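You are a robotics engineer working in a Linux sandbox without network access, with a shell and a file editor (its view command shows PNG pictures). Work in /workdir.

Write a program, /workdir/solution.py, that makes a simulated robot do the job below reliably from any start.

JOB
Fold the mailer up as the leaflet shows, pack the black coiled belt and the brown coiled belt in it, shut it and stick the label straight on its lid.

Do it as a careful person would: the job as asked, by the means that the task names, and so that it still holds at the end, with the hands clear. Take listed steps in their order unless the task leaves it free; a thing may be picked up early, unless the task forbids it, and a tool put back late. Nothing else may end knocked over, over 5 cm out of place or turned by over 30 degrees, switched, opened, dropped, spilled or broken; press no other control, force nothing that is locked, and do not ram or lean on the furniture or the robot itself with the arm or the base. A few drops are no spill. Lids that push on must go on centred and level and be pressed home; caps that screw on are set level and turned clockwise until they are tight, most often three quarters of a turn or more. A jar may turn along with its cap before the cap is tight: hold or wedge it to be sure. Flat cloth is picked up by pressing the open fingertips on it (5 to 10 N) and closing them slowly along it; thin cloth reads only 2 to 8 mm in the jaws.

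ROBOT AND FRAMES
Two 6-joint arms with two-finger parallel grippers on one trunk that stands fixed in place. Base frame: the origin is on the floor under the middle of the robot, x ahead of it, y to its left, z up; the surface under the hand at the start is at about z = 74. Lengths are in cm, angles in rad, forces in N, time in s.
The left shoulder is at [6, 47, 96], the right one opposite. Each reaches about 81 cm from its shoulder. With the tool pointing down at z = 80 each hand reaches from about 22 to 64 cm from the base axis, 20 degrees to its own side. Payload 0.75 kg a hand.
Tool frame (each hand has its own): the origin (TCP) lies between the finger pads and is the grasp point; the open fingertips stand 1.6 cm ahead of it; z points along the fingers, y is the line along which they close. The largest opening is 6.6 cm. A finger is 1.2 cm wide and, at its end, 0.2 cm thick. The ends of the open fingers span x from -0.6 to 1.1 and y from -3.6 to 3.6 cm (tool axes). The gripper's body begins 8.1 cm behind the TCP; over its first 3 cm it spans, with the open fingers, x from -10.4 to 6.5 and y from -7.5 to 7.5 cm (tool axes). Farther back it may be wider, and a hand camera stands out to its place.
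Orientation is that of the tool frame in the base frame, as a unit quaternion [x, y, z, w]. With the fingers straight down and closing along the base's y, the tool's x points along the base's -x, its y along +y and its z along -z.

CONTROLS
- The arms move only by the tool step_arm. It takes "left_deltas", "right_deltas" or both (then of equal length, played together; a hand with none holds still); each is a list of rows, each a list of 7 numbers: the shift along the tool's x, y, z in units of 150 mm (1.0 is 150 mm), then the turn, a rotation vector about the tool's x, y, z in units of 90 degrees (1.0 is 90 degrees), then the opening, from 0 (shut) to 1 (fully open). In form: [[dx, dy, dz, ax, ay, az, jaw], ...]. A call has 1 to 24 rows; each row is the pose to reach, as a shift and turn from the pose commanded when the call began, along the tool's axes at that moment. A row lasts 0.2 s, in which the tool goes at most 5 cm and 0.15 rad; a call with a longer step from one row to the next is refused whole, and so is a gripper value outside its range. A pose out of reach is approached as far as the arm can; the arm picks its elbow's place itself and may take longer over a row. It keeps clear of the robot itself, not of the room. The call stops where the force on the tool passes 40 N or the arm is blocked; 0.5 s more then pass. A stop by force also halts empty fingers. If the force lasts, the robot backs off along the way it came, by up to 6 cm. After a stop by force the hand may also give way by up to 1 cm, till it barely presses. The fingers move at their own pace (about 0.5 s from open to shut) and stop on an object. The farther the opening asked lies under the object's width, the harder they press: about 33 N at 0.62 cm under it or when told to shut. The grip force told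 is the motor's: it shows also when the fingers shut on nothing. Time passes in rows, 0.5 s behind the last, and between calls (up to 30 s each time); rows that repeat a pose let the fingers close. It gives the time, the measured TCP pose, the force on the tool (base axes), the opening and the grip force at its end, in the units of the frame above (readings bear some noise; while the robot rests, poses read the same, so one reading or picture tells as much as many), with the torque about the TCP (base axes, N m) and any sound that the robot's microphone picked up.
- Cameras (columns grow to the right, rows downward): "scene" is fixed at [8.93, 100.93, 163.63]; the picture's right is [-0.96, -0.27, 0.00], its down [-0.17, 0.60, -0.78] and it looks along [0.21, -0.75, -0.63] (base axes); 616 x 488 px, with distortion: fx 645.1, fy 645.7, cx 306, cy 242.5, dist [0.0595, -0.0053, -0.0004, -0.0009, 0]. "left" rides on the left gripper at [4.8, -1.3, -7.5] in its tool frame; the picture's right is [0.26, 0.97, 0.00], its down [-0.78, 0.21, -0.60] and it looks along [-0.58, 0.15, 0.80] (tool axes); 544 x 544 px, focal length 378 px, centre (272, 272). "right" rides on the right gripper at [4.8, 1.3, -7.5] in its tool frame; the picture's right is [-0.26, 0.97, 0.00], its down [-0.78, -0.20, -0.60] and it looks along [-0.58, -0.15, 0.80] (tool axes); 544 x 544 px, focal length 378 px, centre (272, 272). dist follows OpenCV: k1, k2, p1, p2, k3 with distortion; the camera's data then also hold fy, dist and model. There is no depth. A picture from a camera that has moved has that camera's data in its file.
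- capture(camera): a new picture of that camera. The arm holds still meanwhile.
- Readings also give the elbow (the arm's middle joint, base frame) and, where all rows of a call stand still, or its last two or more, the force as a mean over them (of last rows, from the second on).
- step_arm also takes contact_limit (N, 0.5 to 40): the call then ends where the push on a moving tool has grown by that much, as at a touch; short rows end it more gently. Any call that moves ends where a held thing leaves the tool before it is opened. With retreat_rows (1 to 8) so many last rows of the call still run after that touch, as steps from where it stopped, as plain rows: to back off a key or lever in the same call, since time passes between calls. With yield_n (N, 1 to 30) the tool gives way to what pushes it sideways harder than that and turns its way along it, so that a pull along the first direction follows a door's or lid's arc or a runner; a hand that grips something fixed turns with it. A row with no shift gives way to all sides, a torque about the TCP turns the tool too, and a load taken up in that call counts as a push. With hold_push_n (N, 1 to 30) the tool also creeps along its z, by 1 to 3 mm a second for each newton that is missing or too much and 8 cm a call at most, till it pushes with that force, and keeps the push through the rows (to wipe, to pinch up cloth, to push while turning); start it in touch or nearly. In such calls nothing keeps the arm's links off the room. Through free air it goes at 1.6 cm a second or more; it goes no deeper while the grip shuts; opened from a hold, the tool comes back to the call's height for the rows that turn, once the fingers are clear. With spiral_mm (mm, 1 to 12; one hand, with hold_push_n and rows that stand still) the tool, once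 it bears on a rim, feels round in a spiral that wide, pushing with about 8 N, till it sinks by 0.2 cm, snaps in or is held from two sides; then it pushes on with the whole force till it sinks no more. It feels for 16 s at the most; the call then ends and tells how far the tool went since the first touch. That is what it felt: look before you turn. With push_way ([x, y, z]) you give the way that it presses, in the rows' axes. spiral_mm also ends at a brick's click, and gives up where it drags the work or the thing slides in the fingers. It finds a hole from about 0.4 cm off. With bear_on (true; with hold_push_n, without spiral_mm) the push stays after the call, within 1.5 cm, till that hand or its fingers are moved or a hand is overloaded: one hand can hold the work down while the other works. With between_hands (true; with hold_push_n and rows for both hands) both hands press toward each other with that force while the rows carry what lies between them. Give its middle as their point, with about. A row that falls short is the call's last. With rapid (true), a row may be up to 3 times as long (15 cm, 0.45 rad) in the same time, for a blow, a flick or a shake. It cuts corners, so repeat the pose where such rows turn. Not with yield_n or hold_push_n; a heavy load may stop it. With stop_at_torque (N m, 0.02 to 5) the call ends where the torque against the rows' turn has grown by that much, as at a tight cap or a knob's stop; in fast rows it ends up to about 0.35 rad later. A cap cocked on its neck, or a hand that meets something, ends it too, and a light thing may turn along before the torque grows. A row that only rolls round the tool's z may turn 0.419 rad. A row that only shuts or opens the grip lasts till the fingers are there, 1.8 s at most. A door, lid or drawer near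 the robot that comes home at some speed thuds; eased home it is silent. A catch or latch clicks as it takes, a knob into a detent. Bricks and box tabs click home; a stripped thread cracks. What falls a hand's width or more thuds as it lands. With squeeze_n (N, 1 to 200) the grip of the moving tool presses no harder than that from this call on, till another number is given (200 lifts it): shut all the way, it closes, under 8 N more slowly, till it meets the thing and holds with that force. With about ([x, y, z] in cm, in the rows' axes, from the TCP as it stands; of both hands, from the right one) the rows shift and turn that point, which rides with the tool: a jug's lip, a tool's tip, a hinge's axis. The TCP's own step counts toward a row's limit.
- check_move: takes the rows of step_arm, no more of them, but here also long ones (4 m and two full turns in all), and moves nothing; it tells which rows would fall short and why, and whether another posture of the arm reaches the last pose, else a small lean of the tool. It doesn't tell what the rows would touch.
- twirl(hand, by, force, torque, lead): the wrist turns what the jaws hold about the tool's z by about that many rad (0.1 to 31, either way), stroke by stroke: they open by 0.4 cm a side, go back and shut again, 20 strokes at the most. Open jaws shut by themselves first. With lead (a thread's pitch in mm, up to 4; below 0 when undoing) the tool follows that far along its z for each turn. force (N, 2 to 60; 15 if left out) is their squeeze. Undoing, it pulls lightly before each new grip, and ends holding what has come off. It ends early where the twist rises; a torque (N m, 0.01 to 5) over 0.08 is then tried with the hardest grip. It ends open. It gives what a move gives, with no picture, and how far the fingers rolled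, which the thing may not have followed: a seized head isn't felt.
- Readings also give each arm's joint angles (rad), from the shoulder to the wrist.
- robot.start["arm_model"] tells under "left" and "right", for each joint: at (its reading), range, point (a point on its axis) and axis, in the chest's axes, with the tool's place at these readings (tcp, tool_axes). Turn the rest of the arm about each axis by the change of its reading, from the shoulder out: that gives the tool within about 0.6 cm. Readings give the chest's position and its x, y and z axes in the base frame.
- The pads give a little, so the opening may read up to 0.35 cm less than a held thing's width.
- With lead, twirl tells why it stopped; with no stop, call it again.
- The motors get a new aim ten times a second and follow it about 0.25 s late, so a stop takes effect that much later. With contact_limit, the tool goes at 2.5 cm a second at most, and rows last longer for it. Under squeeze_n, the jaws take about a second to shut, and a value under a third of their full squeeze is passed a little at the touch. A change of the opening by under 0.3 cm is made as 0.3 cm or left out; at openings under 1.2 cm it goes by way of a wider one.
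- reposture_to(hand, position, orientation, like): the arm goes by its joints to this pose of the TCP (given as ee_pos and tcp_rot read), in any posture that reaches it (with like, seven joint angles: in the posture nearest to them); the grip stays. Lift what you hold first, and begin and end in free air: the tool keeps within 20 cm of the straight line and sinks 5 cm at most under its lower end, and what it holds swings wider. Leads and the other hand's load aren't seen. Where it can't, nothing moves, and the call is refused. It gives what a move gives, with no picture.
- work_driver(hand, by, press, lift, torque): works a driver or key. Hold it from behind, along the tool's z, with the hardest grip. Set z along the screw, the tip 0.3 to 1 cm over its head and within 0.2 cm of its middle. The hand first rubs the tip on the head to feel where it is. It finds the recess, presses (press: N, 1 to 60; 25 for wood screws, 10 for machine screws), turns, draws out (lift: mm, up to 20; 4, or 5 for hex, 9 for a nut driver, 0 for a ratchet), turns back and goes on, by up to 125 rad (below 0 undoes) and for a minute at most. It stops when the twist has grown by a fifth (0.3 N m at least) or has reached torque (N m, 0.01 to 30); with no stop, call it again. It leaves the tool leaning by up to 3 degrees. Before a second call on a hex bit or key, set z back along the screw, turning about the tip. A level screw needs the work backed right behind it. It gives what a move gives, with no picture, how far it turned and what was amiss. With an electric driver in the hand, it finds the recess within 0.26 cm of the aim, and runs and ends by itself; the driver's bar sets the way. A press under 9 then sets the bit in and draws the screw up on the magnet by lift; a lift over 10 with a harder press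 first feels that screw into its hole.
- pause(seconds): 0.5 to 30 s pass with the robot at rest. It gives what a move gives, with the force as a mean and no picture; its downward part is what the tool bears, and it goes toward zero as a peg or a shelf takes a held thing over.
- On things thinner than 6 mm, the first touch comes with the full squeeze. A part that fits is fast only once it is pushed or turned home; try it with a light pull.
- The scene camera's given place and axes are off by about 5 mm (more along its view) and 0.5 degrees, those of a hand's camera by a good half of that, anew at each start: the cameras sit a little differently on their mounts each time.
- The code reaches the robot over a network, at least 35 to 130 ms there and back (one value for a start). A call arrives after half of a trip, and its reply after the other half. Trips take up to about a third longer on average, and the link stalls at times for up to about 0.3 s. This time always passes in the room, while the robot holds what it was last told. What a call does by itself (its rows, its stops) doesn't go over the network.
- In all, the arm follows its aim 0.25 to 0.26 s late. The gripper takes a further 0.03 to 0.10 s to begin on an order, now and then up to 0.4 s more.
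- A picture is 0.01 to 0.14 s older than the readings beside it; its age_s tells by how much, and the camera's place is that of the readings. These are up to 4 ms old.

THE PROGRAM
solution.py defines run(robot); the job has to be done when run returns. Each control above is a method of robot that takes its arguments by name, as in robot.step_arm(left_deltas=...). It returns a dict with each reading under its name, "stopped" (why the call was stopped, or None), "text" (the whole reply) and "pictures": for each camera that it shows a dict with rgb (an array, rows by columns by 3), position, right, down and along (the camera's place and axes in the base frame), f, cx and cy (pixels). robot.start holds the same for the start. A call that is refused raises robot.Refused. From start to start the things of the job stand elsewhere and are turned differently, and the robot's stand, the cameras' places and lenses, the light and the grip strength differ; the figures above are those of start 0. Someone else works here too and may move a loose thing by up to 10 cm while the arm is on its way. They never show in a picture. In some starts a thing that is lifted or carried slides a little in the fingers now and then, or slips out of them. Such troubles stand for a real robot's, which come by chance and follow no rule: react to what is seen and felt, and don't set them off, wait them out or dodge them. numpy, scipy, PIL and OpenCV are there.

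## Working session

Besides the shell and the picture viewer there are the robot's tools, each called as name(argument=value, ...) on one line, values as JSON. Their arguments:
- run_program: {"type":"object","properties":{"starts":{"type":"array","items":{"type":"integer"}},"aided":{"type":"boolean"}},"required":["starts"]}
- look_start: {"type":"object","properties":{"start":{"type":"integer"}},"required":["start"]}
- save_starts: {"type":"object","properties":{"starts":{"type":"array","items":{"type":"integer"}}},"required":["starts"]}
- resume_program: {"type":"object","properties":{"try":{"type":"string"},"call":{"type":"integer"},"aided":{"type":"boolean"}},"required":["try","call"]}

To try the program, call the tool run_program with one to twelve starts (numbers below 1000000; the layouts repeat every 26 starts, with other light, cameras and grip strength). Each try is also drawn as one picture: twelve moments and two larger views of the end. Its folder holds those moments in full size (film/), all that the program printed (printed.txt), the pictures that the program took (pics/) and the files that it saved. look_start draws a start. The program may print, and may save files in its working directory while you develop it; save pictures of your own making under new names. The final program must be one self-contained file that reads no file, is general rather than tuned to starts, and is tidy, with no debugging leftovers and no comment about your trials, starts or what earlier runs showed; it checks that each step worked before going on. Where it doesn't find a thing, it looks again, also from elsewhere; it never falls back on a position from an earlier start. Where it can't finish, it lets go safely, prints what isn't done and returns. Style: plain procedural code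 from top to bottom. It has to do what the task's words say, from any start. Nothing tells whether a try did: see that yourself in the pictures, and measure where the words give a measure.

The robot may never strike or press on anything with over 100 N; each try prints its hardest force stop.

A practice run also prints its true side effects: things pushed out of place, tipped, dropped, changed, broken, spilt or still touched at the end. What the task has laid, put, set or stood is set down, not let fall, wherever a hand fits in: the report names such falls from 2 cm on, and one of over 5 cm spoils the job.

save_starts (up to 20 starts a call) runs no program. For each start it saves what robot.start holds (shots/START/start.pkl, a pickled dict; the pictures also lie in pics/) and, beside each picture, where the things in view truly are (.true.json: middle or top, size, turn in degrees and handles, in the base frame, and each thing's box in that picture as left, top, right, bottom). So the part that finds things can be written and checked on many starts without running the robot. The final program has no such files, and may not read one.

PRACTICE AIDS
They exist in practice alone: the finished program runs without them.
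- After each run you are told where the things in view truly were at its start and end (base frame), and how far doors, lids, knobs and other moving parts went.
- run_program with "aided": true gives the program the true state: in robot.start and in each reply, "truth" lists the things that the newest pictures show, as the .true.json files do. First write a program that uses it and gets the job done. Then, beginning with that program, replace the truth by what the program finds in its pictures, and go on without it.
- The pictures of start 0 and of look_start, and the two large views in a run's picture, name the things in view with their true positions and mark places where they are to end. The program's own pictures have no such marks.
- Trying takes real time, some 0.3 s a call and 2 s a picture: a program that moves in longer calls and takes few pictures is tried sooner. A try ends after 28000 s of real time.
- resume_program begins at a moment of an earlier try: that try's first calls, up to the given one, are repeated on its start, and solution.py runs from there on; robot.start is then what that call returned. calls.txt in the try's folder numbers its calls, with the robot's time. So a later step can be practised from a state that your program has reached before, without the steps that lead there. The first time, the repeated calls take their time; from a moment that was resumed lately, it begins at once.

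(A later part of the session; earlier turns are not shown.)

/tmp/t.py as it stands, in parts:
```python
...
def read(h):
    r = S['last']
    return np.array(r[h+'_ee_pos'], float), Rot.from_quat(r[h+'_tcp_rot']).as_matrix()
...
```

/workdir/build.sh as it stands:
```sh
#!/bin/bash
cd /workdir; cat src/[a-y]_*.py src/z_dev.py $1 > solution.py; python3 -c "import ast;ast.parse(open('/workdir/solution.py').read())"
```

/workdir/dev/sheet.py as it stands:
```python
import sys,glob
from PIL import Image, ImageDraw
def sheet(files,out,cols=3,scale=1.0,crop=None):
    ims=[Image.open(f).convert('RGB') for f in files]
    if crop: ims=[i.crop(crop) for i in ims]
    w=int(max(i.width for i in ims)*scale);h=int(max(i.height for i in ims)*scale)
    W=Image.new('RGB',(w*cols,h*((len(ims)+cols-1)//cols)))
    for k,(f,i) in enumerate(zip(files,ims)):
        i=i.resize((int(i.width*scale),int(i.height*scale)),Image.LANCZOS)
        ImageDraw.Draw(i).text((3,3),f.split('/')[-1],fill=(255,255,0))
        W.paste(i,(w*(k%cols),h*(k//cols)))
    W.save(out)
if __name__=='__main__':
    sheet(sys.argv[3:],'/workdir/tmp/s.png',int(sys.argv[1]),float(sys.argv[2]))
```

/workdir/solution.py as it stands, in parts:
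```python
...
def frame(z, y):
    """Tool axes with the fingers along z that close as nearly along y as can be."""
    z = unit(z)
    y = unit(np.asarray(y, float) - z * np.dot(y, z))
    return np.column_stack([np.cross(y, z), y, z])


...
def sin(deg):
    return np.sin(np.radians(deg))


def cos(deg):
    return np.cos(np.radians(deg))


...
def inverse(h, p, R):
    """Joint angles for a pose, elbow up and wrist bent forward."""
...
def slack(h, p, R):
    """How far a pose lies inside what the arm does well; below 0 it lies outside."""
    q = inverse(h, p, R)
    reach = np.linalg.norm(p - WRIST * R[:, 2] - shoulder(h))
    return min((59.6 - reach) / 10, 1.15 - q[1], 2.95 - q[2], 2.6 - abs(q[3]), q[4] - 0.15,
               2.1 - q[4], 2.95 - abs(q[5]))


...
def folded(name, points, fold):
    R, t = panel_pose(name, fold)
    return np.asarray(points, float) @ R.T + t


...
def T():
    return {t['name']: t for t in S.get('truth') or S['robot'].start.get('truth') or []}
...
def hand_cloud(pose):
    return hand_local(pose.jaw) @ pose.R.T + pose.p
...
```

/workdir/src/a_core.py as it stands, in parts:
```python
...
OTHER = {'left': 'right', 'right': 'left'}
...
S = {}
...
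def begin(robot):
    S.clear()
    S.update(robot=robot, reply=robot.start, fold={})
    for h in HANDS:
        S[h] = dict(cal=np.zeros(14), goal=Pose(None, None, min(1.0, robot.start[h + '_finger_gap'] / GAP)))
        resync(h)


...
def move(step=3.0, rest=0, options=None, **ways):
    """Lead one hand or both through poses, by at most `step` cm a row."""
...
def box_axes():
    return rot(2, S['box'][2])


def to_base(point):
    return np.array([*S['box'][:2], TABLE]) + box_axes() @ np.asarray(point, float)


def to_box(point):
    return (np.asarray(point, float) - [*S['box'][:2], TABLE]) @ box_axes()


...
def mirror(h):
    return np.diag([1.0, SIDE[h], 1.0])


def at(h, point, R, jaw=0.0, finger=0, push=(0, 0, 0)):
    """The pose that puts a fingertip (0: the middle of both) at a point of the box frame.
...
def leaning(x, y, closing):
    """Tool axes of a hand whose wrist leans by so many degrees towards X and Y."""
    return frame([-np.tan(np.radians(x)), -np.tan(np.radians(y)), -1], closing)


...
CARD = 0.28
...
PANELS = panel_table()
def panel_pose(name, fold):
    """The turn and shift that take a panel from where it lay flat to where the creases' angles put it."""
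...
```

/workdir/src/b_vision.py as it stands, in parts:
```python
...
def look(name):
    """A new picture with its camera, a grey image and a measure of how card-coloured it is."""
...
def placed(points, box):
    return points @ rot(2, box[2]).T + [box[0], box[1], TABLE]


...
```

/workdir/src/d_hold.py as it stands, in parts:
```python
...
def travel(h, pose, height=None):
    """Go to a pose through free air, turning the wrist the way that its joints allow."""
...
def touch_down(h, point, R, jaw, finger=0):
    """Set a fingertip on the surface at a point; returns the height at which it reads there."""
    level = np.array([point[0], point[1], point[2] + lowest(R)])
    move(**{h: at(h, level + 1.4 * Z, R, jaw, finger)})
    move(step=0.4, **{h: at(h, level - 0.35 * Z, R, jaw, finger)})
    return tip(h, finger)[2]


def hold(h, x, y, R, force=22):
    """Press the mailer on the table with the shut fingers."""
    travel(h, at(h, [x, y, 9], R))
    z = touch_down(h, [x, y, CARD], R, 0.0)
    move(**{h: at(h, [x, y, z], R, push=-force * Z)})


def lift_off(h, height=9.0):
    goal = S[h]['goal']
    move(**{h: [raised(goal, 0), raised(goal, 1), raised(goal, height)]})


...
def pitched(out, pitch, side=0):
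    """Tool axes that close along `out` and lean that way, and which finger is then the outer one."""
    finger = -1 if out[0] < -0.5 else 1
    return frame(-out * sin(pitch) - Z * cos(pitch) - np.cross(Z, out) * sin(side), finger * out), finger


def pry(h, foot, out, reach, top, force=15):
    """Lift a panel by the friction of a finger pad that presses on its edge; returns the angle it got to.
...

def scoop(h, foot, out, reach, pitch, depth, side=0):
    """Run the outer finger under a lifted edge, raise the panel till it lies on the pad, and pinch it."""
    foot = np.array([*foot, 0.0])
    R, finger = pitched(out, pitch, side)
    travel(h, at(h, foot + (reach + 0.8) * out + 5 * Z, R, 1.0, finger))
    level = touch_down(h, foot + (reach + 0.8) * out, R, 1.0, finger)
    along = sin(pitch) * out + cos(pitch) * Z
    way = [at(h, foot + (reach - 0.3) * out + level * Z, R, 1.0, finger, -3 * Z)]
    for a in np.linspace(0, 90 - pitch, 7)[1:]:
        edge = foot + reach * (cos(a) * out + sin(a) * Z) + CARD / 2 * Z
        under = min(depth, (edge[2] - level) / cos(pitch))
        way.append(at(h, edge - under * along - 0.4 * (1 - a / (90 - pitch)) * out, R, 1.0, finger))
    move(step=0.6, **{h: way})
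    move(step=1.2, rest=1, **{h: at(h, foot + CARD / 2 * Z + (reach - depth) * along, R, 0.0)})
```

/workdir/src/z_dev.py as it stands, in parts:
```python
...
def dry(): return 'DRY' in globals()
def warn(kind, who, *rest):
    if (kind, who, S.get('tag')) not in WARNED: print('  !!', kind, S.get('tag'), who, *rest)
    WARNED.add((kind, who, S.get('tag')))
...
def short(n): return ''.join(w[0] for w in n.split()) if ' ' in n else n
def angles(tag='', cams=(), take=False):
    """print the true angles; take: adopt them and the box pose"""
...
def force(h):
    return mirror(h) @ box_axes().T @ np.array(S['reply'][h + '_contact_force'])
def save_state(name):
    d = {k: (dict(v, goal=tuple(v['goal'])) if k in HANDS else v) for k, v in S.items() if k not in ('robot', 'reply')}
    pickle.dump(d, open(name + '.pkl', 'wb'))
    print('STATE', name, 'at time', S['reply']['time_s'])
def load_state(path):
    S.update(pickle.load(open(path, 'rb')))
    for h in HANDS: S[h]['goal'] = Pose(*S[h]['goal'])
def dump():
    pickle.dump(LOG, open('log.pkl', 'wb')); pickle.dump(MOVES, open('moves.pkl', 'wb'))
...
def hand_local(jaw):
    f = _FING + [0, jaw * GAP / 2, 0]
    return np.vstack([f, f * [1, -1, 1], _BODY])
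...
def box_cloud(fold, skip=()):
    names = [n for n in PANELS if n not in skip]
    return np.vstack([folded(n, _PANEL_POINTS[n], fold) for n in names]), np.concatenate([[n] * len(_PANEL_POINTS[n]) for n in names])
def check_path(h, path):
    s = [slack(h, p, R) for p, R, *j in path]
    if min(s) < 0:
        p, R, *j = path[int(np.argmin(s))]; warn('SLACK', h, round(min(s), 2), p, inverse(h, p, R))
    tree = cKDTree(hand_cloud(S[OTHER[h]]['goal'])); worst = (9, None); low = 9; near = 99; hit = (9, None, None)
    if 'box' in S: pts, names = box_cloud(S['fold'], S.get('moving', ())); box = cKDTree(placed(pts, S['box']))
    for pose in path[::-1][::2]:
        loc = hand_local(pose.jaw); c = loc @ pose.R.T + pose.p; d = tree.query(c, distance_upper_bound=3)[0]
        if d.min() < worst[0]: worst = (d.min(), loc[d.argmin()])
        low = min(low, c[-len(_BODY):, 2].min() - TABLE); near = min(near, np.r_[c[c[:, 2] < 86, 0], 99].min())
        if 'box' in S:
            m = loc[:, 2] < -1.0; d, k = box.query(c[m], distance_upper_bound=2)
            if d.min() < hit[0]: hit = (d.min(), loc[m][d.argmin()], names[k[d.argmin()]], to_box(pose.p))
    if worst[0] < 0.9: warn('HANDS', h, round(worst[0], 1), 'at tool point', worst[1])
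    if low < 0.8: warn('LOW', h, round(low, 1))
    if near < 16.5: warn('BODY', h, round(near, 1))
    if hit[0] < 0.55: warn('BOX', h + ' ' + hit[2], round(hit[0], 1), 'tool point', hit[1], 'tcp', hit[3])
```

View /workdir/start0/pics/000_scene.png

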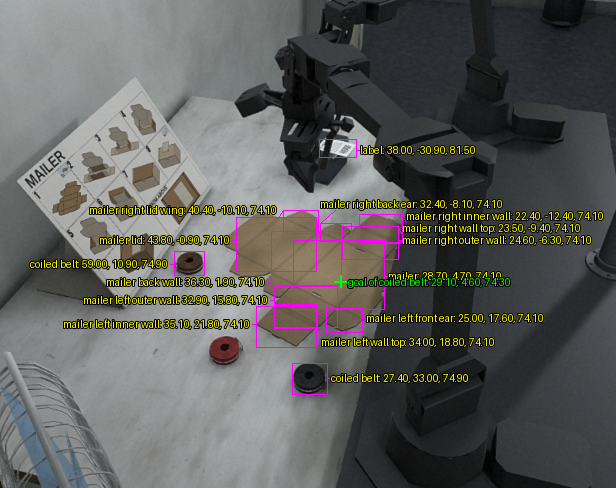

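```bash
cd /workdir && ls runs | tail -40 && ls tmp | head -60 && ls pics | head && python3 -c "
import json
d=json.load(open('shots/20/pics/000_scene.true.json'))
for t in (d if isinstance(d,list) else d.get('things',d)): print(t)
" 2>&1 | cut -c1-330
```

```text
003_start0
004_start0
005_start19
006_start20
007_start20
008_start20
009_start20
010_start20
010_start23
010_start6
011_start20
012_start20
013_start20
013_start3
014_start20
015_start20
016_start20
017_start20
018_start20
019_start20
020_start20
021_start20
022_start20
023_start20
024_start20
025_start20
026_start20
027_start20
028_start20
029_start20
030_start20
031_start20
032_start20
033_start20
034_start20
035_start20
dry
fits.pkl
s.png
sheet0.png
sheet1.png
sheet2.png
{'name': 'mailer', 'centre': [33.8, 1.6, 74.1], 'size': [17.6, 10.3, 0.3], 'yaw': -84.0, 'tilt': 0, 'foot_top_z': [74.0, 74.3], 'box': [226, 252, 308, 334]}
{'name': 'coiled belt', 'centre': [61.7, 25.5, 74.9], 'size': [5.6, 5.2, 1.8], 'yaw': -159.0, 'tilt': 0, 'foot_top_z': [74.0, 75.8], 'box': [362, 180, 390, 201]}
{'name': 'mailer inside', 'top': [34.2, 1.7, 74.3], 'size': [13.2, 7.6], 'yaw': -84.0}
{'name': 'coiled belt', 'centre': [31.9, 36.9, 74.9], 'size': [5.6, 5.2, 1.8], 'yaw': 130.0, 'tilt': 0, 'foot_top_z': [74.0, 75.8], 'box': [224, 168, 246, 188]}
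{'name': 'label', 'centre': [37.5, -29.2, 81.5], 'size': [6.0, 8.0, 0.0], 'yaw': -101.0, 'tilt': 0, 'foot_top_z': [81.5, 81.6], 'box': [294, 395, 358, 438]}
{'name': 'mailer left inner wall', 'centre': [32.0, 19.8, 74.1], 'handles': [[31.8, 21.9, 74.1]], 'moves': 'turns', 'axis': [1.0, 0.1, 0.0], 'pivot': [32.3, 16.9, 74.1], 'now': -0.0, 'shut_open': [90.0, 0.0], 'box': [218, 214, 270, 241]}
{'name': 'mailer left wall top', 'centre': [32.3, 16.6, 74.1], 'moves': 'turns', 'axis': [1.0, 0.1, 0.0], 'pivot': [32.3, 16.3, 74.1], 'now': -0.0, 'shut_open': [90.0, 0.0], 'box': [222, 231, 271, 242]}
{'name': 'mailer left back ear', 'centre': [40.7, 13.1, 74.1], 'handles': [[40.1, 14.7, 74.1]], 'moves': 'turns', 'axis': [1.0, 0.1, 0.0], 'pivot': [41.1, 10.9, 74.1], 'now': 0.0, 'shut_open': [90.0, 0.0], 'box': [276, 234, 308, 253]}
{'name': 'mailer left outer wall', 'centre': [32.6, 13.4, 74.1], 'moves': 'turns', 'axis': [1.0, 0.1, 0.0], 'pivot': [32.9, 10.4, 74.1], 'now': -0.0, 'shut_open': [90.0, 0.0], 'box': [220, 233, 279, 263]}
{'name': 'coiled belt', 'centre': [48.4, 30.8, 74.9], 'size': [5.6, 5.2, 1.8], 'yaw': -130.0, 'tilt': 0, 'foot_top_z': [74.0, 75.8], 'box': [300, 173, 324, 195]}
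{'name': 'mailer left lid wing', 'centre': [48.8, 13.0, 74.1], 'handles': [[49.6, 15.1, 74.1]], 'moves': 'turns', 'axis': [1.0, 0.1, 0.0], 'pivot': [48.8, 10.8, 74.1], 'now': 0.0, 'shut_open': [90.0, 0.0], 'box': [312, 226, 356, 250]}
{'name': 'mailer right front ear', 'centre': [26.9, -9.9, 74.1], 'handles': [[27.5, -11.5, 74.1]], 'moves': 'turns', 'axis': [-1.0, -0.1, 0.0], 'pivot': [26.5, -7.6, 74.1], 'now': -0.0, 'shut_open': [90.0, 0.0], 'box': [213, 333, 251, 362]}
{'name': 'mailer left front ear', 'centre': [24.8, 11.5, 74.1], 'handles': [[25.0, 13.2, 74.1]], 'moves': 'turns', 'axis': [1.0, 0.1, 0.0], 'pivot': [24.8, 9.3, 74.1], 'now': -0.0, 'shut_open': [90.0, 0.0], 'box': [196, 249, 226, 271]}
{'name': 'mailer right outer wall', 'centre': [35.0, -10.1, 74.1], 'moves': 'turns', 'axis': [-1.0, -0.1, 0.0], 'pivot': [34.7, -7.2, 74.1], 'now': -0.0, 'shut_open': [90.0, 0.0], 'box': [248, 319, 319, 363]}
{'name': 'mailer right wall top', 'centre': [35.3, -13.4, 74.1], 'moves': 'turns', 'axis': [-1.0, -0.1, 0.0], 'pivot': [35.3, -13.0, 74.1], 'now': -0.0, 'shut_open': [90.0, 0.0], 'box': [258, 346, 318, 364]}
{'name': 'mailer front wall', 'centre': [25.8, 0.8, 74.1], 'moves': 'turns', 'axis': [-0.1, 1.0, 0.0], 'pivot': [28.7, 1.1, 74.1], 'now': 0.0, 'shut_open': [90.0, 0.0], 'box': [195, 264, 247, 342]}
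```

```bash
cd /workdir && ls runs/005_start19 runs/005_start19/pics; ls runs/035_start20; cat runs/035_start20/printed.txt | tail -30
```

```text
runs/005_start19:
calls.txt
film
film.png
pics
printed.txt
solution.py

runs/005_start19/pics:
000_left.json
000_left.png
000_right.json
000_right.png
000_scene.json
000_scene.png
004_left.json
004_left.png
006_left.json
006_left.png
008_left.json
008_left.png
011_left.json
011_left.png
013_left.json
013_left.png
015_left.json
015_left.png
017_left.json
017_left.png
020_left.json
020_left.png
calls.txt
film
film.png
log.pkl
moves.pkl
pics
printed.txt
s1.pkl
solution.py
front wall z0 0.07 in -0.08 0.03 f15 a0.0
34 > 23.7 r -0.03 z 23.9 [-14.24  -0.15  -3.1 ]
rest 5.9
6.0 [-5.33  7.17  1.5 ] [-10.78   2.41   0.17]
45 at 16.9 [-6.15  1.01 -5.3 ] tip [-10.43   2.22   2.05] rest 7.8 7.8
65 at 28.6 [-8.41  6.18 -2.5 ] tip [-9.46  2.16  3.21] rest 16.0 15.0
85 at 59.5 [-8.71  7.6   2.  ] tip [-6.78  1.8   4.24] rest 39.5 39.5
95 at 65.8 [-7.8   7.74  1.2 ] tip [-6.07  1.88  4.27] rest 47.4 47.0
105 at 73.7 [-7.61  7.62  0.8 ] tip [-5.22  1.94  4.26] rest 58.3 57.8
115 at 76.7 [-8.46  8.38  2.2 ] tip [-4.77  1.9   3.96] rest 63.1 62.9
 t=173 (0.9 -0.4 0.5 y-5 t3) fw=63 rbe=2 rlw=2 row=2
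STATE s1 at time 172.9
```

```bash
cd /workdir && python3 dev/sheet.py 2 1.3 runs/005_start19/pics/011_left.png runs/005_start19/pics/013_left.png runs/005_start19/pics/015_left.png runs/005_start19/pics/017_left.png
```

```text
(no output)
```

View /workdir/tmp/s.png

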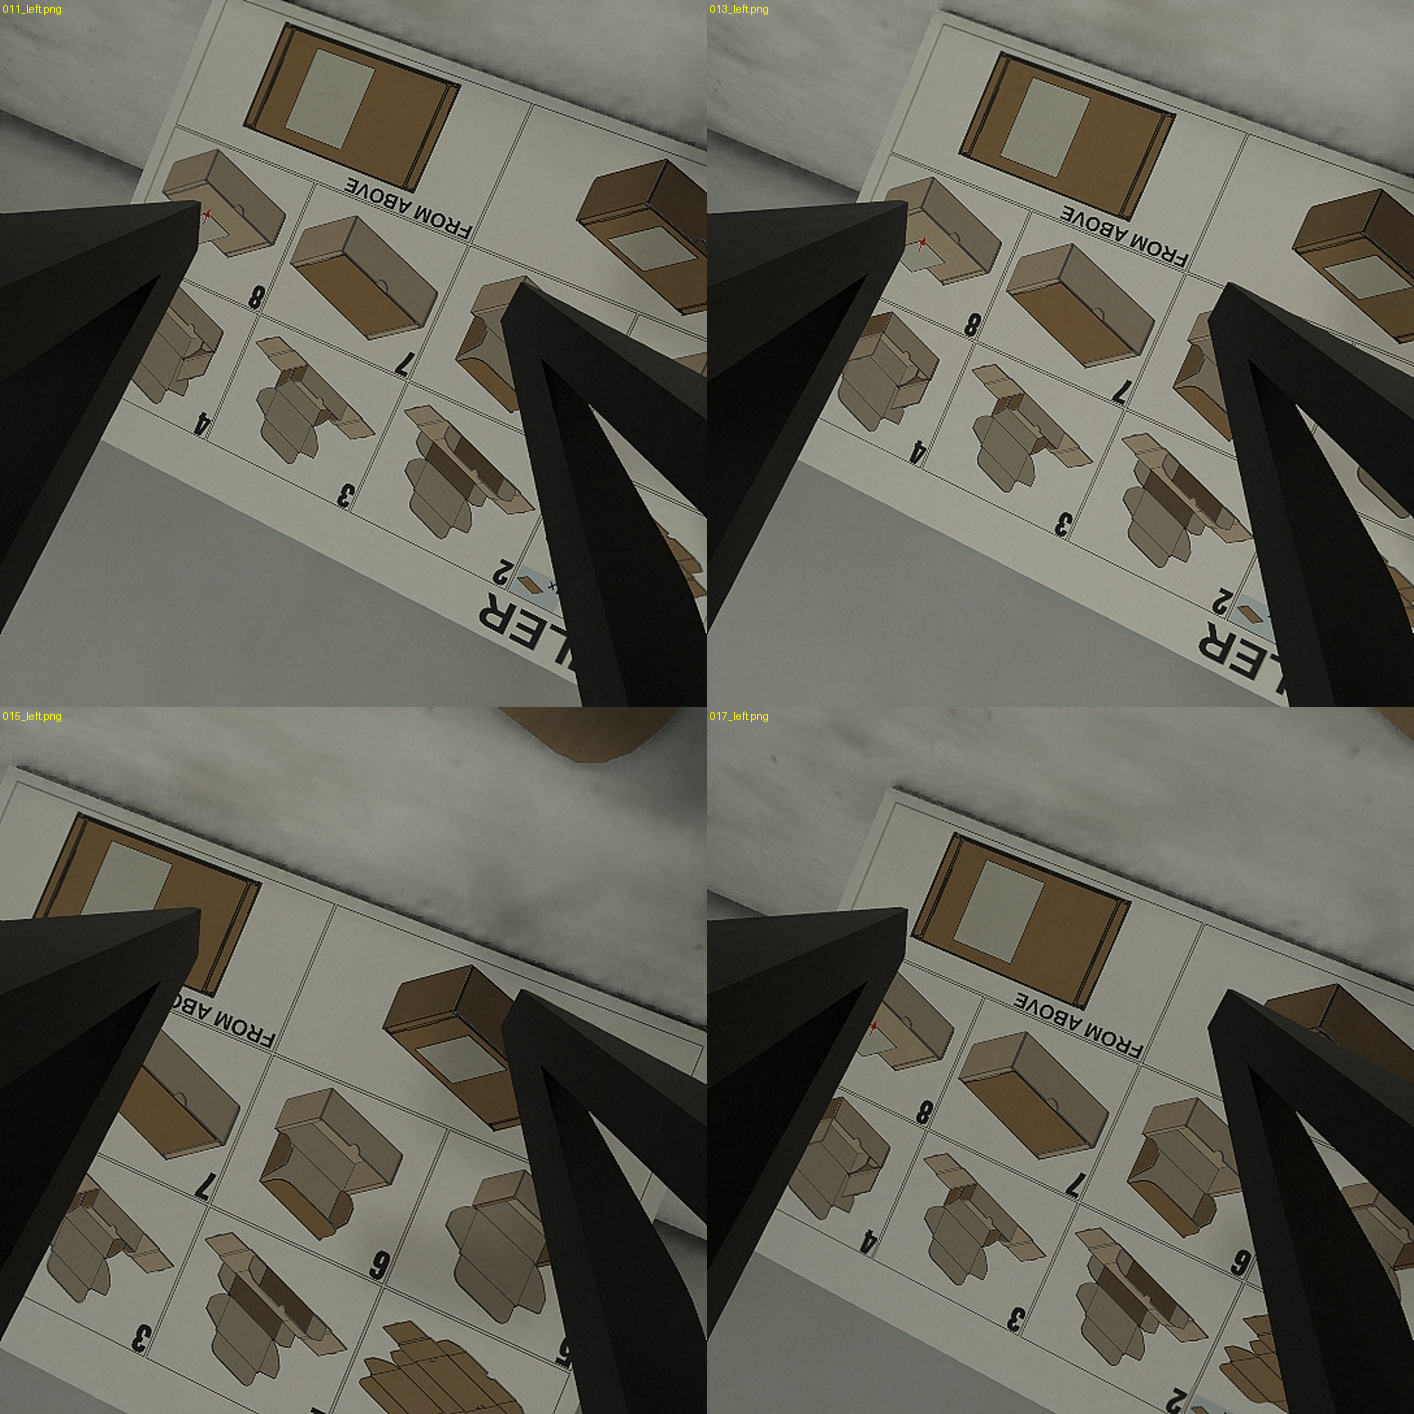

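```bash
cd /workdir && cat >> src/d_hold.py <<'EOF'


def carry(h, name, folds, step=1.5):
    """Take a pinched panel through these crease angles."""
    goal, start = S[h]['goal'], dict(S['fold'])
    R, t = panel_pose(name, start)
    p, R = R.T @ (to_box(goal.p) - t), R.T @ box_axes().T @ goal.R
    way = []
    for fold in folds:
        for u in np.linspace(0, 1, 7)[1:]:
            now = {**start, **{k: start.get(k, 0) + u * (a - start.get(k, 0)) for k, a in fold.items()}}
            Rn, tn = panel_pose(name, now)
            way.append(goal._replace(p=to_base(Rn @ p + tn), R=box_axes() @ Rn @ R))
        start.update(fold)
    S['fold'] = start
    S['moving'] = tuple(PANELS)
    done = move(step=step, **{h: way})
    S['moving'] = ()
    check_path(h, way[-1:]); check_path(OTHER[h], [S[OTHER[h]]['goal']])
    return done


def let_go(h, jaw=0.3, back=5):
    goal = S[h]['goal']._replace(push=np.zeros(3))
    move(**{h: [goal._replace(jaw=jaw), goal._replace(jaw=jaw), goal._replace(jaw=jaw, p=goal.p - back * goal.R[:, 2])]})


EOF
cat > dev/e7.py <<'EOF'
def run(robot):
    begin(robot)
    load_state('/workdir/runs/011_start20/cal.pkl'); S['fold']={}
    S['tag']='ear'
    hold('right',7.6,3,leaning(-10,40,Y),force=28)
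    pry('left',[7.6,8.48],Y,4.57,45,force=12); look('left'); angles('pried')
    S['tag']='scoop'; S['moving']=('left back ear',)
    scoop('left',[7.3,8.48],Y,4.57,45,2.8,side=-35); S['fold']['left back ear']=45; S['moving']=(); angles('pinched',('left',)); print(S['reply']['left_finger_gap'])
    lift_off('right',6); travel('right',at('right',[-3,12,14],leaning(-10,40,Y),1.0)); 
    S['tag']='raise'
    carry('left','left back ear',[{'back':45,'left back ear':35}]); angles('45',('scene','right')); print(force('left'))
    carry('left','left back ear',[{'back':90,'left back ear':10}]); angles('90',('right',)); print(force('left'))
    carry('left','left back ear',[{'back':106,'left back ear':10}]); angles('106',('right','left')); print(force('left'))
    carry('left','left back ear',[{'back':88,'left back ear':20}]); angles('88',('right',)); print(force('left'))
    let_go('left'); angles('released',('scene','left'),take=True)
    save_state('s1'); dump()
EOF
./build.sh dev/e7.py && python3 dev/dry.py runs/011_start20/cal.pkl
```

```text
  !! LOW scoop left 0.3Traceback (most recent call last):
  File "/workdir/dev/dry.py", line 52, in <module>
    r = Fake(); G['run'](r); print('dry: calls', r.n, 'pics', r.pics, 'time', round(r.r['time_s']))
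                ~~~~~~~~^^^
  File "solution.py", line 782, in run
    carry('left','left back ear',[{'back':45,'left back ear':35}]); angles('45',('scene','right')); print(force('left'))
    ~~~~~^^^^^^^^^^^^^^^^^^^^^^^^^^^^^^^^^^^^^^^^^^^^^^^^^^^^^^^^^
  File "solution.py", line 666, in carry
    done = move(step=step, **{h: way})
  File "solution.py", line 211, in move
    check_path(h, path)
    ~~~~~~~~~~^^^^^^^^^
  File "solution.py", line 760, in check_path
    if 'box' in S: pts, names = box_cloud(S['fold'], S.get('moving', ())); box = cKDTree(placed(pts, S['box']))
                                ~~~~~~~~~^^^^^^^^^^^^^^^^^^^^^^^^^^^^^^^^
  File "solution.py", line 754, in box_cloud
    return np.vstack([folded(n, _PANEL_POINTS[n], fold) for n in names]), np.concatenate([[n] * len(_PANEL_POINTS[n]) for n in names])
           ~~~~~~~~~^^^^^^^^^^^^^^^^^^^^^^^^^^^^^^^^^^^^^^^^^^^^^^^^^^^^
    return _nx.concatenate(arrs, 0, dtype=dtype, casting=casting)
           ~~~~~~~~~~~~~~~^^^^^^^^^^^^^^^^^^^^^^^^^^^^^^^^^^^^^^^
ValueError: need at least one array to concatenate
```

```bash
cd /workdir && python3 - <<'EOF'
import re
s=open('src/d_hold.py').read()
s=s.replace("""            way.append(goal._replace(p=to_base(Rn @ p + tn), R=box_axes() @ Rn @ R))
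        start.update(fold)
    S['fold'] = start
    S['moving'] = tuple(PANELS)
    done = move(step=step, **{h: way})
    S['moving'] = ()
    check_path(h, way[-1:]); check_path(OTHER[h], [S[OTHER[h]]['goal']])
    return done
""","""            way.append(goal._replace(p=to_base(Rn @ p + tn), R=box_axes() @ Rn @ R))
            check_fold(h, way[-1], now, (name,))
        start.update(fold)
    S['fold'] = start
    return move(step=step, **{h: way})
""")
open('src/d_hold.py','w').write(s)
s=open('src/z_dev.py').read()
s=s.replace("""    if 'box' in S: pts, names""","""    boxed = 'box' in S and not S.pop('checked', False)
    if boxed: pts, names""").replace("""        if 'box' in S:
            m = loc""","""        if boxed:
            m = loc""")
s+='''def check_fold(h, pose, fold, skip=()):
    S['checked'] = True
    if not dry(): return
    for g, ps, sk in ((h, pose, skip), (OTHER[h], S[OTHER[h]]['goal'], ())):
        pts, names = box_cloud(fold, sk); loc = hand_local(ps.jaw); loc = loc[loc[:, 2] < -1.0]
        d, k = cKDTree(placed(pts, S['box'])).query(loc @ ps.R.T + ps.p, distance_upper_bound=2)
        if d.min() < 0.55: warn('BOX', g + ' ' + names[k[d.argmin()]], round(d.min(), 1), 'tool point', loc[d.argmin()], 'tcp', to_box(ps.p), {short(n): round(a) for n, a in fold.items() if a})
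'''
s=s.replace("def check_path(h, path):\n","def check_path(h, path):\n    if not dry(): return\n")
open('src/z_dev.py','w').write(s)
EOF
sed -i 's/4.57,45,2.8,side=-35/4.57,40,2.8,side=-30/; s/S\[.fold.\]\[.left back ear.\]=45/S["fold"]["left back ear"]=50/' dev/e7.py
./build.sh dev/e7.py && python3 dev/dry.py runs/011_start20/cal.pkl
```

```text
  !! BOX raise left left inner 0.3 tool point [ 6.5  3.  -7. ] tcp [ 4.91 11.53  3.35] {'lbe': 14, 'back': 82}
  !! LOW raise left 0.0
  !! SLACK raise left -0.04 [36.83 13.32 77.05] [-0.61  0.73  2.26 -2.54  1.05  2.99]
dry: calls 25 pics 1 time 47
```

```bash
cd /workdir && python3 - <<'EOF'
s=open('src/d_hold.py').read()
s=s.replace("""    return frame(-out * sin(pitch) - Z * cos(pitch) - np.cross(Z, out) * sin(side), finger * out), finger""",
"""    along = out * sin(pitch) + Z * cos(pitch)
    return frame(-along * cos(side) - np.cross(Z, out) * sin(side), finger * (out * cos(pitch) - Z * sin(pitch))), finger""")
open('src/d_hold.py','w').write(s)
EOF
cat > tmp/k.py <<'EOF'
import numpy as np
exec(open('/workdir/solution.py').read())
S['fold']={}
for bx in (30,35,41):
  S['box']=np.array([bx,0,0.])
  for wall,s in (('back',1),('front',-1)):
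    for side in (35,45):
      name='left %s ear'%wall
      R,f=pitched(Y,35,-s*side); f0={name:55}
      p0=folded(name,[s*7.8,10.2,0.14],f0); Rp,tp=panel_pose(name,f0)
      out=[]
      for a,e in ((0,55),(45,30),(90,5),(106,5)):
        Rn,tn=panel_pose(name,{wall:a,name:e})
        pose=at('left',Rn@Rp.T@(p0-tp)+tn,Rn@Rp.T@R,0.0); q=inverse('left',pose.p,pose.R); c=hand_cloud(pose)
        out.append('%5.2f q3 %5.2f q4 %4.2f q5 %5.2f low %.1f x %.0f'%(slack('left',pose.p,pose.R),q[3],q[4],q[5],c[-len(_BODY):,2].min()-74,c[c[:,2]<86,0].min()))
      print(bx,wall,side,' | '.join(out))
EOF
./build.sh dev/e7.py; python3 tmp/k.py
```

```text
30 back 35  0.17 q3 -0.80 q4 1.36 q5 -0.00 low 1.9 x 37 |  0.51 q3 -1.34 q4 0.74 q5  1.25 low 3.4 x 31 |  0.25 q3 -1.98 q4 0.75 q5  2.70 low 2.7 x 26 | -0.08 q3 -2.39 q4 0.79 q5 -3.03 low 1.5 x 24
30 back 45  0.02 q3 -0.80 q4 1.61 q5 -0.07 low 0.2 x 37 |  0.47 q3 -1.02 q4 0.86 q5  0.94 low 4.2 x 32 |  0.40 q3 -1.73 q4 0.55 q5  2.40 low 4.5 x 27 | -0.16 q3 -2.41 q4 0.52 q5 -3.11 low 3.2 x 24
30 front 35  0.40 q3  2.20 q4 0.66 q5  2.54 low 2.2 x 9 |  0.09 q3 -2.51 q4 0.57 q5  0.80 low 3.2 x 16 |  0.53 q3 -2.07 q4 0.83 q5 -0.25 low -0.1 x 18 |  0.52 q3 -1.77 q4 0.93 q5 -0.66 low -1.1 x 20
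30 front 45  0.33 q3  1.97 q4 0.85 q5  2.62 low 1.1 x 4 | -0.38 q3 -2.98 q4 0.41 q5  1.11 low 4.0 x 14 |  0.45 q3 -1.92 q4 0.60 q5 -0.48 low 2.7 x 18 |  0.59 q3 -1.53 q4 0.78 q5 -0.94 low 1.6 x 20
35 back 35  0.02 q3 -0.76 q4 1.52 q5 -0.10 low 1.9 x 42 |  0.43 q3 -1.20 q4 0.81 q5  1.11 low 3.4 x 36 |  0.42 q3 -1.78 q4 0.75 q5  2.53 low 2.7 x 31 | -0.15 q3 -2.20 q4 0.74 q5  3.10 low 1.5 x 29
35 back 45 -0.26 q3 -0.81 q4 1.85 q5 -0.27 low 0.2 x 42 |  0.37 q3 -0.93 q4 0.96 q5  0.85 low 4.2 x 37 |  0.44 q3 -1.50 q4 0.59 q5  2.21 low 4.5 x 32 | -0.02 q3 -2.15 q4 0.49 q5  2.97 low 3.2 x 29
35 front 35  0.23 q3  2.37 q4 0.61 q5  2.53 low 2.2 x 14 |  0.36 q3 -2.24 q4 0.54 q5  0.64 low 3.2 x 21 |  0.55 q3 -1.87 q4 0.82 q5 -0.39 low -0.1 x 23 |  0.47 q3 -1.60 q4 0.94 q5 -0.80 low -1.1 x 25
35 front 45  0.33 q3  2.14 q4 0.80 q5  2.62 low 1.1 x 9 | -0.07 q3 -2.67 q4 0.36 q5  0.92 low 4.0 x 19 |  0.47 q3 -1.68 q4 0.62 q5 -0.65 low 2.7 x 23 |  0.53 q3 -1.37 q4 0.83 q5 -1.07 low 1.6 x 25
41 back 35 -0.32 q3 -0.77 q4 1.81 q5 -0.32 low 1.9 x 48 |  0.30 q3 -1.05 q4 0.91 q5  0.96 low 3.4 x 42 |  0.38 q3 -1.57 q4 0.77 q5  2.32 low 2.7 x 37 |  0.05 q3 -1.97 q4 0.71 q5  2.90 low 1.5 x 35
41 back 45 -0.60 q3 -0.82 q4 1.95 q5 -0.31 low 0.2 x 48 |  0.22 q3 -0.83 q4 1.10 q5  0.74 low 4.2 x 43 |  0.43 q3 -1.28 q4 0.66 q5  2.01 low 4.5 x 38 |  0.25 q3 -1.82 q4 0.49 q5  2.70 low 3.2 x 35
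41 front 35  0.04 q3  2.56 q4 0.52 q5  2.52 low 2.2 x 20 |  0.38 q3 -1.93 q4 0.53 q5  0.41 low 3.2 x 27 |  0.48 q3 -1.66 q4 0.83 q5 -0.58 low -0.1 x 29 |  0.39 q3 -1.43 q4 0.99 q5 -0.97 low -1.1 x 31
41 front 45  0.29 q3  2.31 q4 0.73 q5  2.63 low 1.1 x 15 |  0.18 q3 -2.25 q4 0.33 q5  0.62 low 4.0 x 25 |  0.52 q3 -1.44 q4 0.67 q5 -0.84 low 2.7 x 29 |  0.44 q3 -1.20 q4 0.91 q5 -1.21 low 1.6 x 31
```

```bash
cd /workdir && python3 - <<'EOF'
s=open('src/d_hold.py').read()
s=s[:s.index('def scoop(')]
s+='''def scoop(h, foot, out, reach, pitch, depth, jaw=1.0):
    """Run the outer finger under a lifted edge and raise the panel till it lies on the pad."""
    foot = np.array([*foot, 0.0])
    R, finger = pitched(out, pitch)
    travel(h, at(h, foot + (reach + 0.8) * out + 5 * Z, R, jaw, finger))
    level = touch_down(h, foot + (reach + 0.8) * out, R, jaw, finger)
    along = sin(pitch) * out + cos(pitch) * Z
    way = [at(h, foot + (reach - 0.3) * out + level * Z, R, jaw, finger, -3 * Z)]
    for a in np.linspace(0, 90 - pitch, 7)[1:]:
        edge = foot + reach * (cos(a) * out + sin(a) * Z) + CARD / 2 * Z
        under = min(depth, (edge[2] - level) / cos(pitch))
        way.append(at(h, edge - under * along - 0.4 * (1 - a / (90 - pitch)) * out, R, jaw, finger))
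    move(step=0.6, **{h: way})


# ---------------------------------------------------------------- bending panels

def own(h, name):
    """A panel's full name; of a pair, the one on this hand's side is meant."""
    return name if name in PANELS else h + ' ' + name


def bent(h, fold):
    return {**S['fold'], **{own(h, name): a for name, a in fold.items()}}


def spot(h, name, point, fold=None):
    """Where a point of the flat blank is at these crease angles, in the terms of `at`."""
    return mirror(h) @ folded(own(h, name), mirror(h) @ point, bent(h, fold or {}))


def axes(h, name, fold=None):
    """How a panel is turned at these crease angles, in the terms of `at`."""
    return mirror(h) @ panel_pose(own(h, name), bent(h, fold or {}))[0] @ mirror(h)


def stages(h, folds, parts=6):
    """Crease angles at small steps from the present ones through these."""
    steps, last = [], {name: S['fold'].get(own(h, name), 0) for fold in folds for name in fold}
    for fold in folds:
        steps += [{name: a + u * (fold.get(name, a) - a) for name, a in last.items()}
                  for u in np.linspace(0, 1, parts + 1)[1:]]
        last = steps[-1]
    return steps


def bend(h, name, folds, pose_for, step=1.5):
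    """Move the hand as `pose_for` says while the creases go through these angles."""
    steps = stages(h, folds)
    way = [pose_for(fold) for fold in steps]
    for pose, fold in zip(way, steps):
        check_fold(h, pose, bent(h, fold), (own(h, name),))
    S['fold'] = bent(h, steps[-1])
    return move(step=step, **{h: way})


def pinched(h, name, point, R, jaw=0.0):
    """For `bend`: the hand keeps its place and its axes on a panel."""
    return lambda fold: at(h, spot(h, name, point, fold), axes(h, name, fold) @ R, jaw)


def let_go(h, jaw=0.3, back=5):
    goal = S[h]['goal']._replace(jaw=jaw, push=np.zeros(3))
    move(**{h: [goal, goal, goal._replace(p=goal.p - back * goal.R[:, 2])]})


'''
open('src/d_hold.py','w').write(s)
EOF
cat > dev/e7.py <<'EOF'
def run(robot):
    begin(robot)
    load_state('/workdir/runs/011_start20/cal.pkl'); S['fold']={}
    h='left'
    S['tag']='wing'
    hold('right',16.9,3,leaning(-20,40,Y),force=28)
    pry('left',[16.9,7.7],Y,4.85,45,force=12); look('left'); angles('pried')
    S['tag']='scoop'; S['moving']=('left wing',)
    scoop('left',[16.9,7.7],Y,4.85,45,2.8); S['fold']['left wing']=45; S['moving']=(); angles('scooped',('left',))
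    lift_off('right',6); S['tag']='hold'
    hold('right',-2,2,leaning(-15,30,Y))
    S['tag']='raise'
    def f(fold):
        return at(h,spot(h,'wing',[16.9,9.7,0],fold),frame([0,-1,-1],-axes(h,'wing',fold)[:,2]),0.7,1)
    for fold in ({'back':15,'lid':8,'wing':40},{'back':60,'lid':10,'wing':35},{'back':100,'lid':10,'wing':35}):
        bend(h,'wing',[fold],f); angles(str(fold),('scene','right')); print(force('left'),force('right'))
    bend(h,'wing',[{'back':75,'lid':0,'wing':25}],f); angles('rest',('scene','left'))
    let_go('left',0.7); angles('released',('scene','left'),take=True)
    save_state('s1'); dump()
EOF
./build.sh dev/e7.py && python3 dev/dry.py runs/011_start20/cal.pkl
```

```text
  !! BOX raise right lid 0.2 tool point [-11.     1.32  -9.5 ] tcp [-2.07 -2.8   1.56] {'lw': 35, 'back': 80, 'lid': 10}
  !! BOX raise right right wing 0.1 tool point [-9.32 -0.44 -9.5 ] tcp [-2.07 -2.8   1.56] {'lw': 35, 'back': 87, 'lid': 10}
dry: calls 27 pics 1 time 48
```

```bash
cd /workdir && sed -i "s/hold('right',-2,2,leaning(-15,30,Y))/hold('right',-2.5,2,leaning(-25,35,X))/" dev/e7.py && ./build.sh dev/e7.py && python3 dev/dry.py runs/011_start20/cal.pkl
```

```text
  !! SLACK hold right -0.06 [31.27 -1.48 84.44] [ 1.06  0.43  1.92  0.14  0.09 -0.63]
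dry: calls 27 pics 1 time 50
```

resume_program(try="011_start20", call=31, aided=true)

```text
start 20: the program ran to its end; ended at 107 s after 39 calls; force stops 0; side effects: pk box is still touched; picture: runs/036_start20/film.png
truly, at the start (base frame, cm): mailer middle [33.8, 1.6, 74.1], turned -84.0 degrees; coiled belt middle [61.7, 25.5, 74.9], turned -159.0 degrees; mailer inside top [34.2, 1.7, 74.3], turned -84.0 degrees; coiled belt middle [31.9, 36.9, 74.9], turned 130.0 degrees; label middle [37.5, -29.2, 81.5], turned -101.0 degrees; mailer left inner wall middle [32.0, 19.8, 74.1], turned to -0.0 degrees (shut 90.0, open 0.0); mailer left wall top middle [32.3, 16.6, 74.1], turned to -0.0 degrees (shut 90.0, open 0.0); mailer left back ear middle [40.7, 13.1, 74.1], turned to 0.0 degrees (shut 90.0, open 0.0); mailer left outer wall middle [32.6, 13.4, 74.1], turned to -0.0 degrees (shut 90.0, open 0.0); coiled belt middle [48.4, 30.8, 74.9], turned -130.0 degrees; mailer left lid wing middle [48.8, 13.0, 74.1], turned to 0.0 degrees (shut 90.0, open 0.0); mailer right front ear middle [26.9, -9.9, 74.1], turned to -0.0 degrees (shut 90.0, open 0.0); mailer left front ear middle [24.8, 11.5, 74.1], turned to -0.0 degrees (shut 90.0, open 0.0); mailer right outer wall middle [35.0, -10.1, 74.1], turned to -0.0 degrees (shut 90.0, open 0.0); mailer right wall top middle [35.3, -13.4, 74.1], turned to -0.0 degrees (shut 90.0, open 0.0); mailer front wall middle [25.8, 0.8, 74.1], turned to 0.0 degrees (shut 90.0, open 0.0)
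truly, at the end (base frame, cm): mailer middle [34.1, 1.0, 74.1], turned -86.0 degrees; coiled belt middle [61.7, 25.5, 74.9], turned -159.0 degrees; mailer inside top [34.5, 1.1, 74.3], turned -86.0 degrees; coiled belt middle [31.9, 36.9, 74.9], turned 130.0 degrees; label middle [37.5, -29.2, 81.5], turned -101.0 degrees; mailer front wall middle [26.1, 0.5, 74.2], turned to 1.3 degrees (shut 90.0, open 0.0); mailer right front ear middle [26.9, -10.2, 74.3], turned to 1.4 degrees (shut 90.0, open 0.0); mailer right outer wall middle [34.9, -10.7, 74.2], turned to 0.6 degrees (shut 90.0, open 0.0); mailer back wall middle [42.2, 1.6, 74.2], turned to 0.1 degrees (shut 90.0, open 0.0); mailer left front ear middle [25.5, 11.2, 74.2], turned to 0.0 degrees (shut 90.0, open 0.0); mailer right wall top middle [35.2, -14.0, 74.2], turned to 0.2 degrees (shut 90.0, open 0.0); mailer left outer wall middle [33.3, 12.8, 74.2], turned to 0.1 degrees (shut 90.0, open 0.0); mailer right back ear middle [42.8, -9.1, 74.2], turned to 0.6 degrees (shut 90.0, open 0.0); mailer right inner wall middle [35.4, -17.2, 74.3], turned to 0.1 degrees (shut 90.0, open 0.0); mailer left back ear middle [41.3, 12.3, 74.2], turned to 0.0 degrees (shut 90.0, open 0.0); mailer left wall top middle [33.1, 16.1, 74.2], turned to -0.0 degrees (shut 90.0, open 0.0)
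truly, parts that move: mailer left inner wall turns from 90 (shut) to 0 (open) degrees: -0 at the start, -0 to -0 on the way, -0 at the end; mailer left wall top turns from 90 (shut) to 0 (open) degrees: -0 at the start, -0 to -0 on the way, -0 at the end; mailer left back ear turns from 90 (shut) to 0 (open) degrees: 0 at the start, 0 to 0 on the way, 0 at the end; mailer left outer wall turns from 90 (shut) to 0 (open) degrees: -0 at the start, -0 to 0.1 on the way, 0.1 at the end; mailer left lid wing turns from 90 (shut) to 0 (open) degrees: 0 at the start, 0 to 38.6 on the way, 22.7 at the end; mailer right front ear turns from 90 (shut) to 0 (open) degrees: -0 at the start, -0 to 1.4 on the way, 1.4 at the end; mailer left front ear turns from 90 (shut) to 0 (open) degrees: -0 at the start, -0 to -0 on the way, 0 at the end; mailer right outer wall turns from 90 (shut) to 0 (open) degrees: -0 at the start, -0 to 1.3 on the way, 0.6 at the end
   pry in 0.06 angle 39.1 r -0.01
pried t=73 (0.0 -0.1 0.2 y0 t0) lw=14
scooped t=82 (0.0 -0.1 0.2 y0 t0) lw=34
  !! REACH hold right row 2 (row 2: the arm can't take that pose from this posture; short by 1.8 cm and 0.0 rad) t=90
{'back': 15, 'lid': 8, 'wing': 40} t=97 (0.3 -0.6 0.1 y-1 t0) front=1 back=11 lid=5 lw=36 rfe=1
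[ 6.68 -4.66 -6.3 ] [ 2.41 -5.19 24.9 ]
{'back': 60, 'lid': 10, 'wing': 35} t=100 (0.2 -0.7 0.1 y-1 t0) front=1 lw=23 rfe=1
[ 5.6  -3.35 -2.7 ] [ 1.81 -4.25 25.4 ]
{'back': 100, 'lid': 10, 'wing': 35} t=103 (0.2 -0.7 0.1 y-1 t0) front=1 rfe=1
[ 4.55 -3.85 -2.3 ] [ 1.62 -4.26 26.9 ]
rest t=105 (0.2 -0.7 0.1 y-1 t0) front=1 rfe=1
released t=107 (0.2 -0.7 0.1 y-1 t0) front=1 rfe=1
STATE s1 at time 106.6
```

```bash
cd /workdir && ls runs/036_start20/pics/*.png | tail -14 && python3 dev/sheet.py 3 0.8 $(ls runs/036_start20/pics/*.png | tail -12 | head -6)
```

```text
runs/036_start20/pics/057_left.png
runs/036_start20/pics/064_left.png
runs/036_start20/pics/074_scene.png
runs/036_start20/pics/075_right.png
runs/036_start20/pics/077_scene.png
runs/036_start20/pics/078_right.png
runs/036_start20/pics/080_scene.png
runs/036_start20/pics/081_right.png
runs/036_start20/pics/083_scene.png
runs/036_start20/pics/084_left.png
runs/036_start20/pics/086_scene.png
runs/036_start20/pics/087_left.png
```

View /workdir/tmp/s.png

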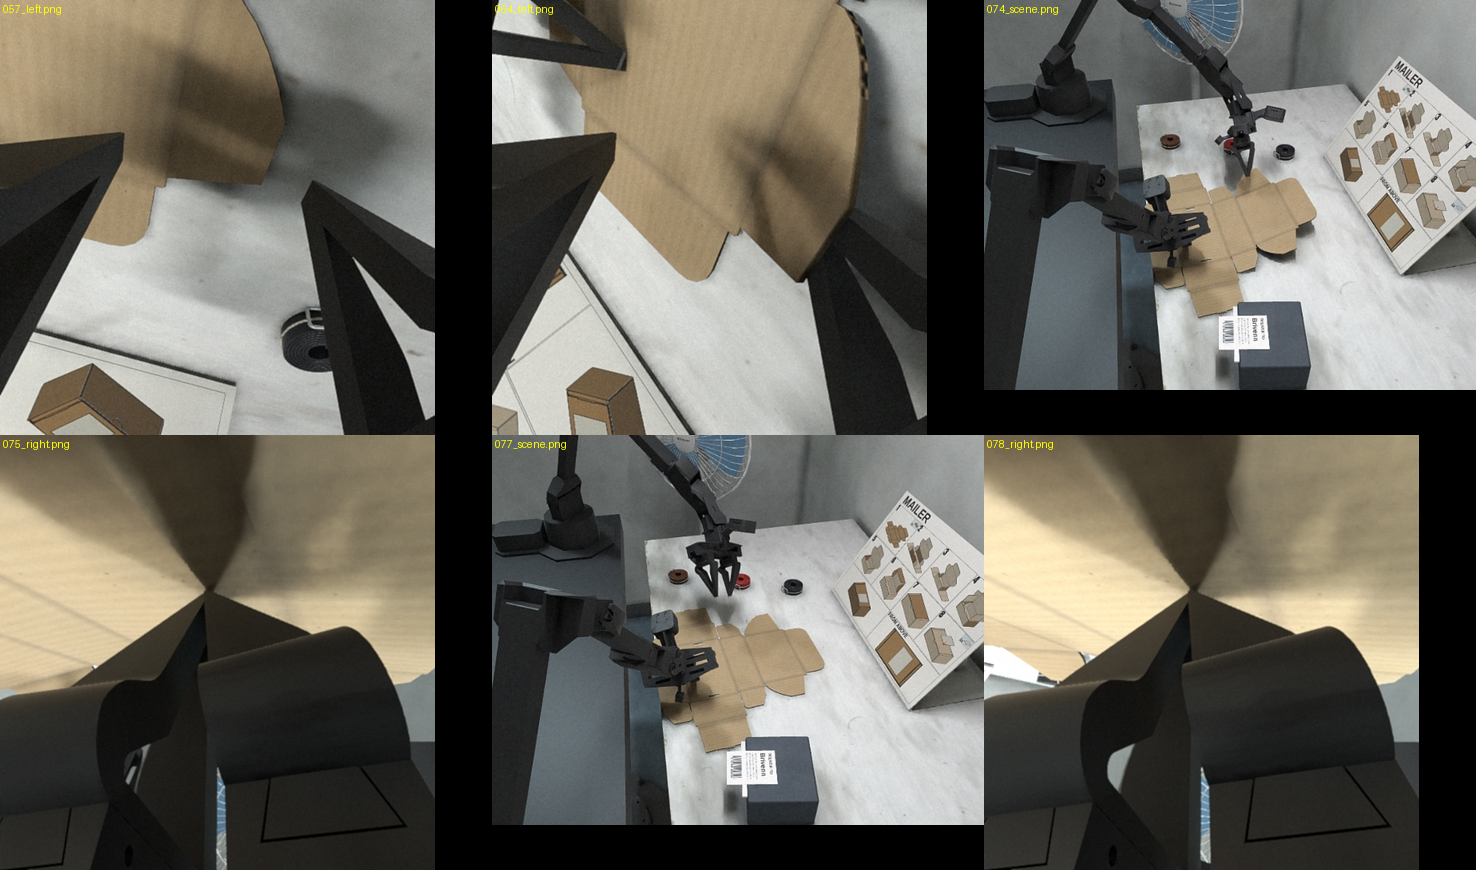

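```bash
cd /workdir && ls runs/036_start20/film; tail -22 runs/036_start20/calls.txt | cut -c1-150; python3 - <<'EOF'
from PIL import Image
im=Image.open('/workdir/runs/036_start20/pics/074_scene.png').crop((240,100,460,340)).resize((880,960),Image.LANCZOS); im.save('/workdir/tmp/s.png')
EOF
```

```text
00_49s.png
01_55s.png
02_68s.png
03_74s.png
04_79s.png
05_85s.png
06_95s.png
07_97s.png
08_100s.png
09_103s.png
10_107s.png
11_107s.png
49 82.3 s step_arm
50 82.4 s capture
51 84.7 s step_arm
52 89.0 s step_arm
53 90.0 s step_arm
54 93.7 s step_arm
55 95.1 s step_arm
56 97.0 s step_arm
57 97.1 s capture
58 97.2 s capture
59 100.3 s step_arm
60 100.4 s capture
61 100.6 s capture
62 102.7 s step_arm
63 102.8 s capture
64 103.0 s capture
65 104.8 s step_arm
66 105.0 s capture
67 105.1 s capture
68 106.6 s step_arm
69 106.7 s capture
70 106.9 s capture
```

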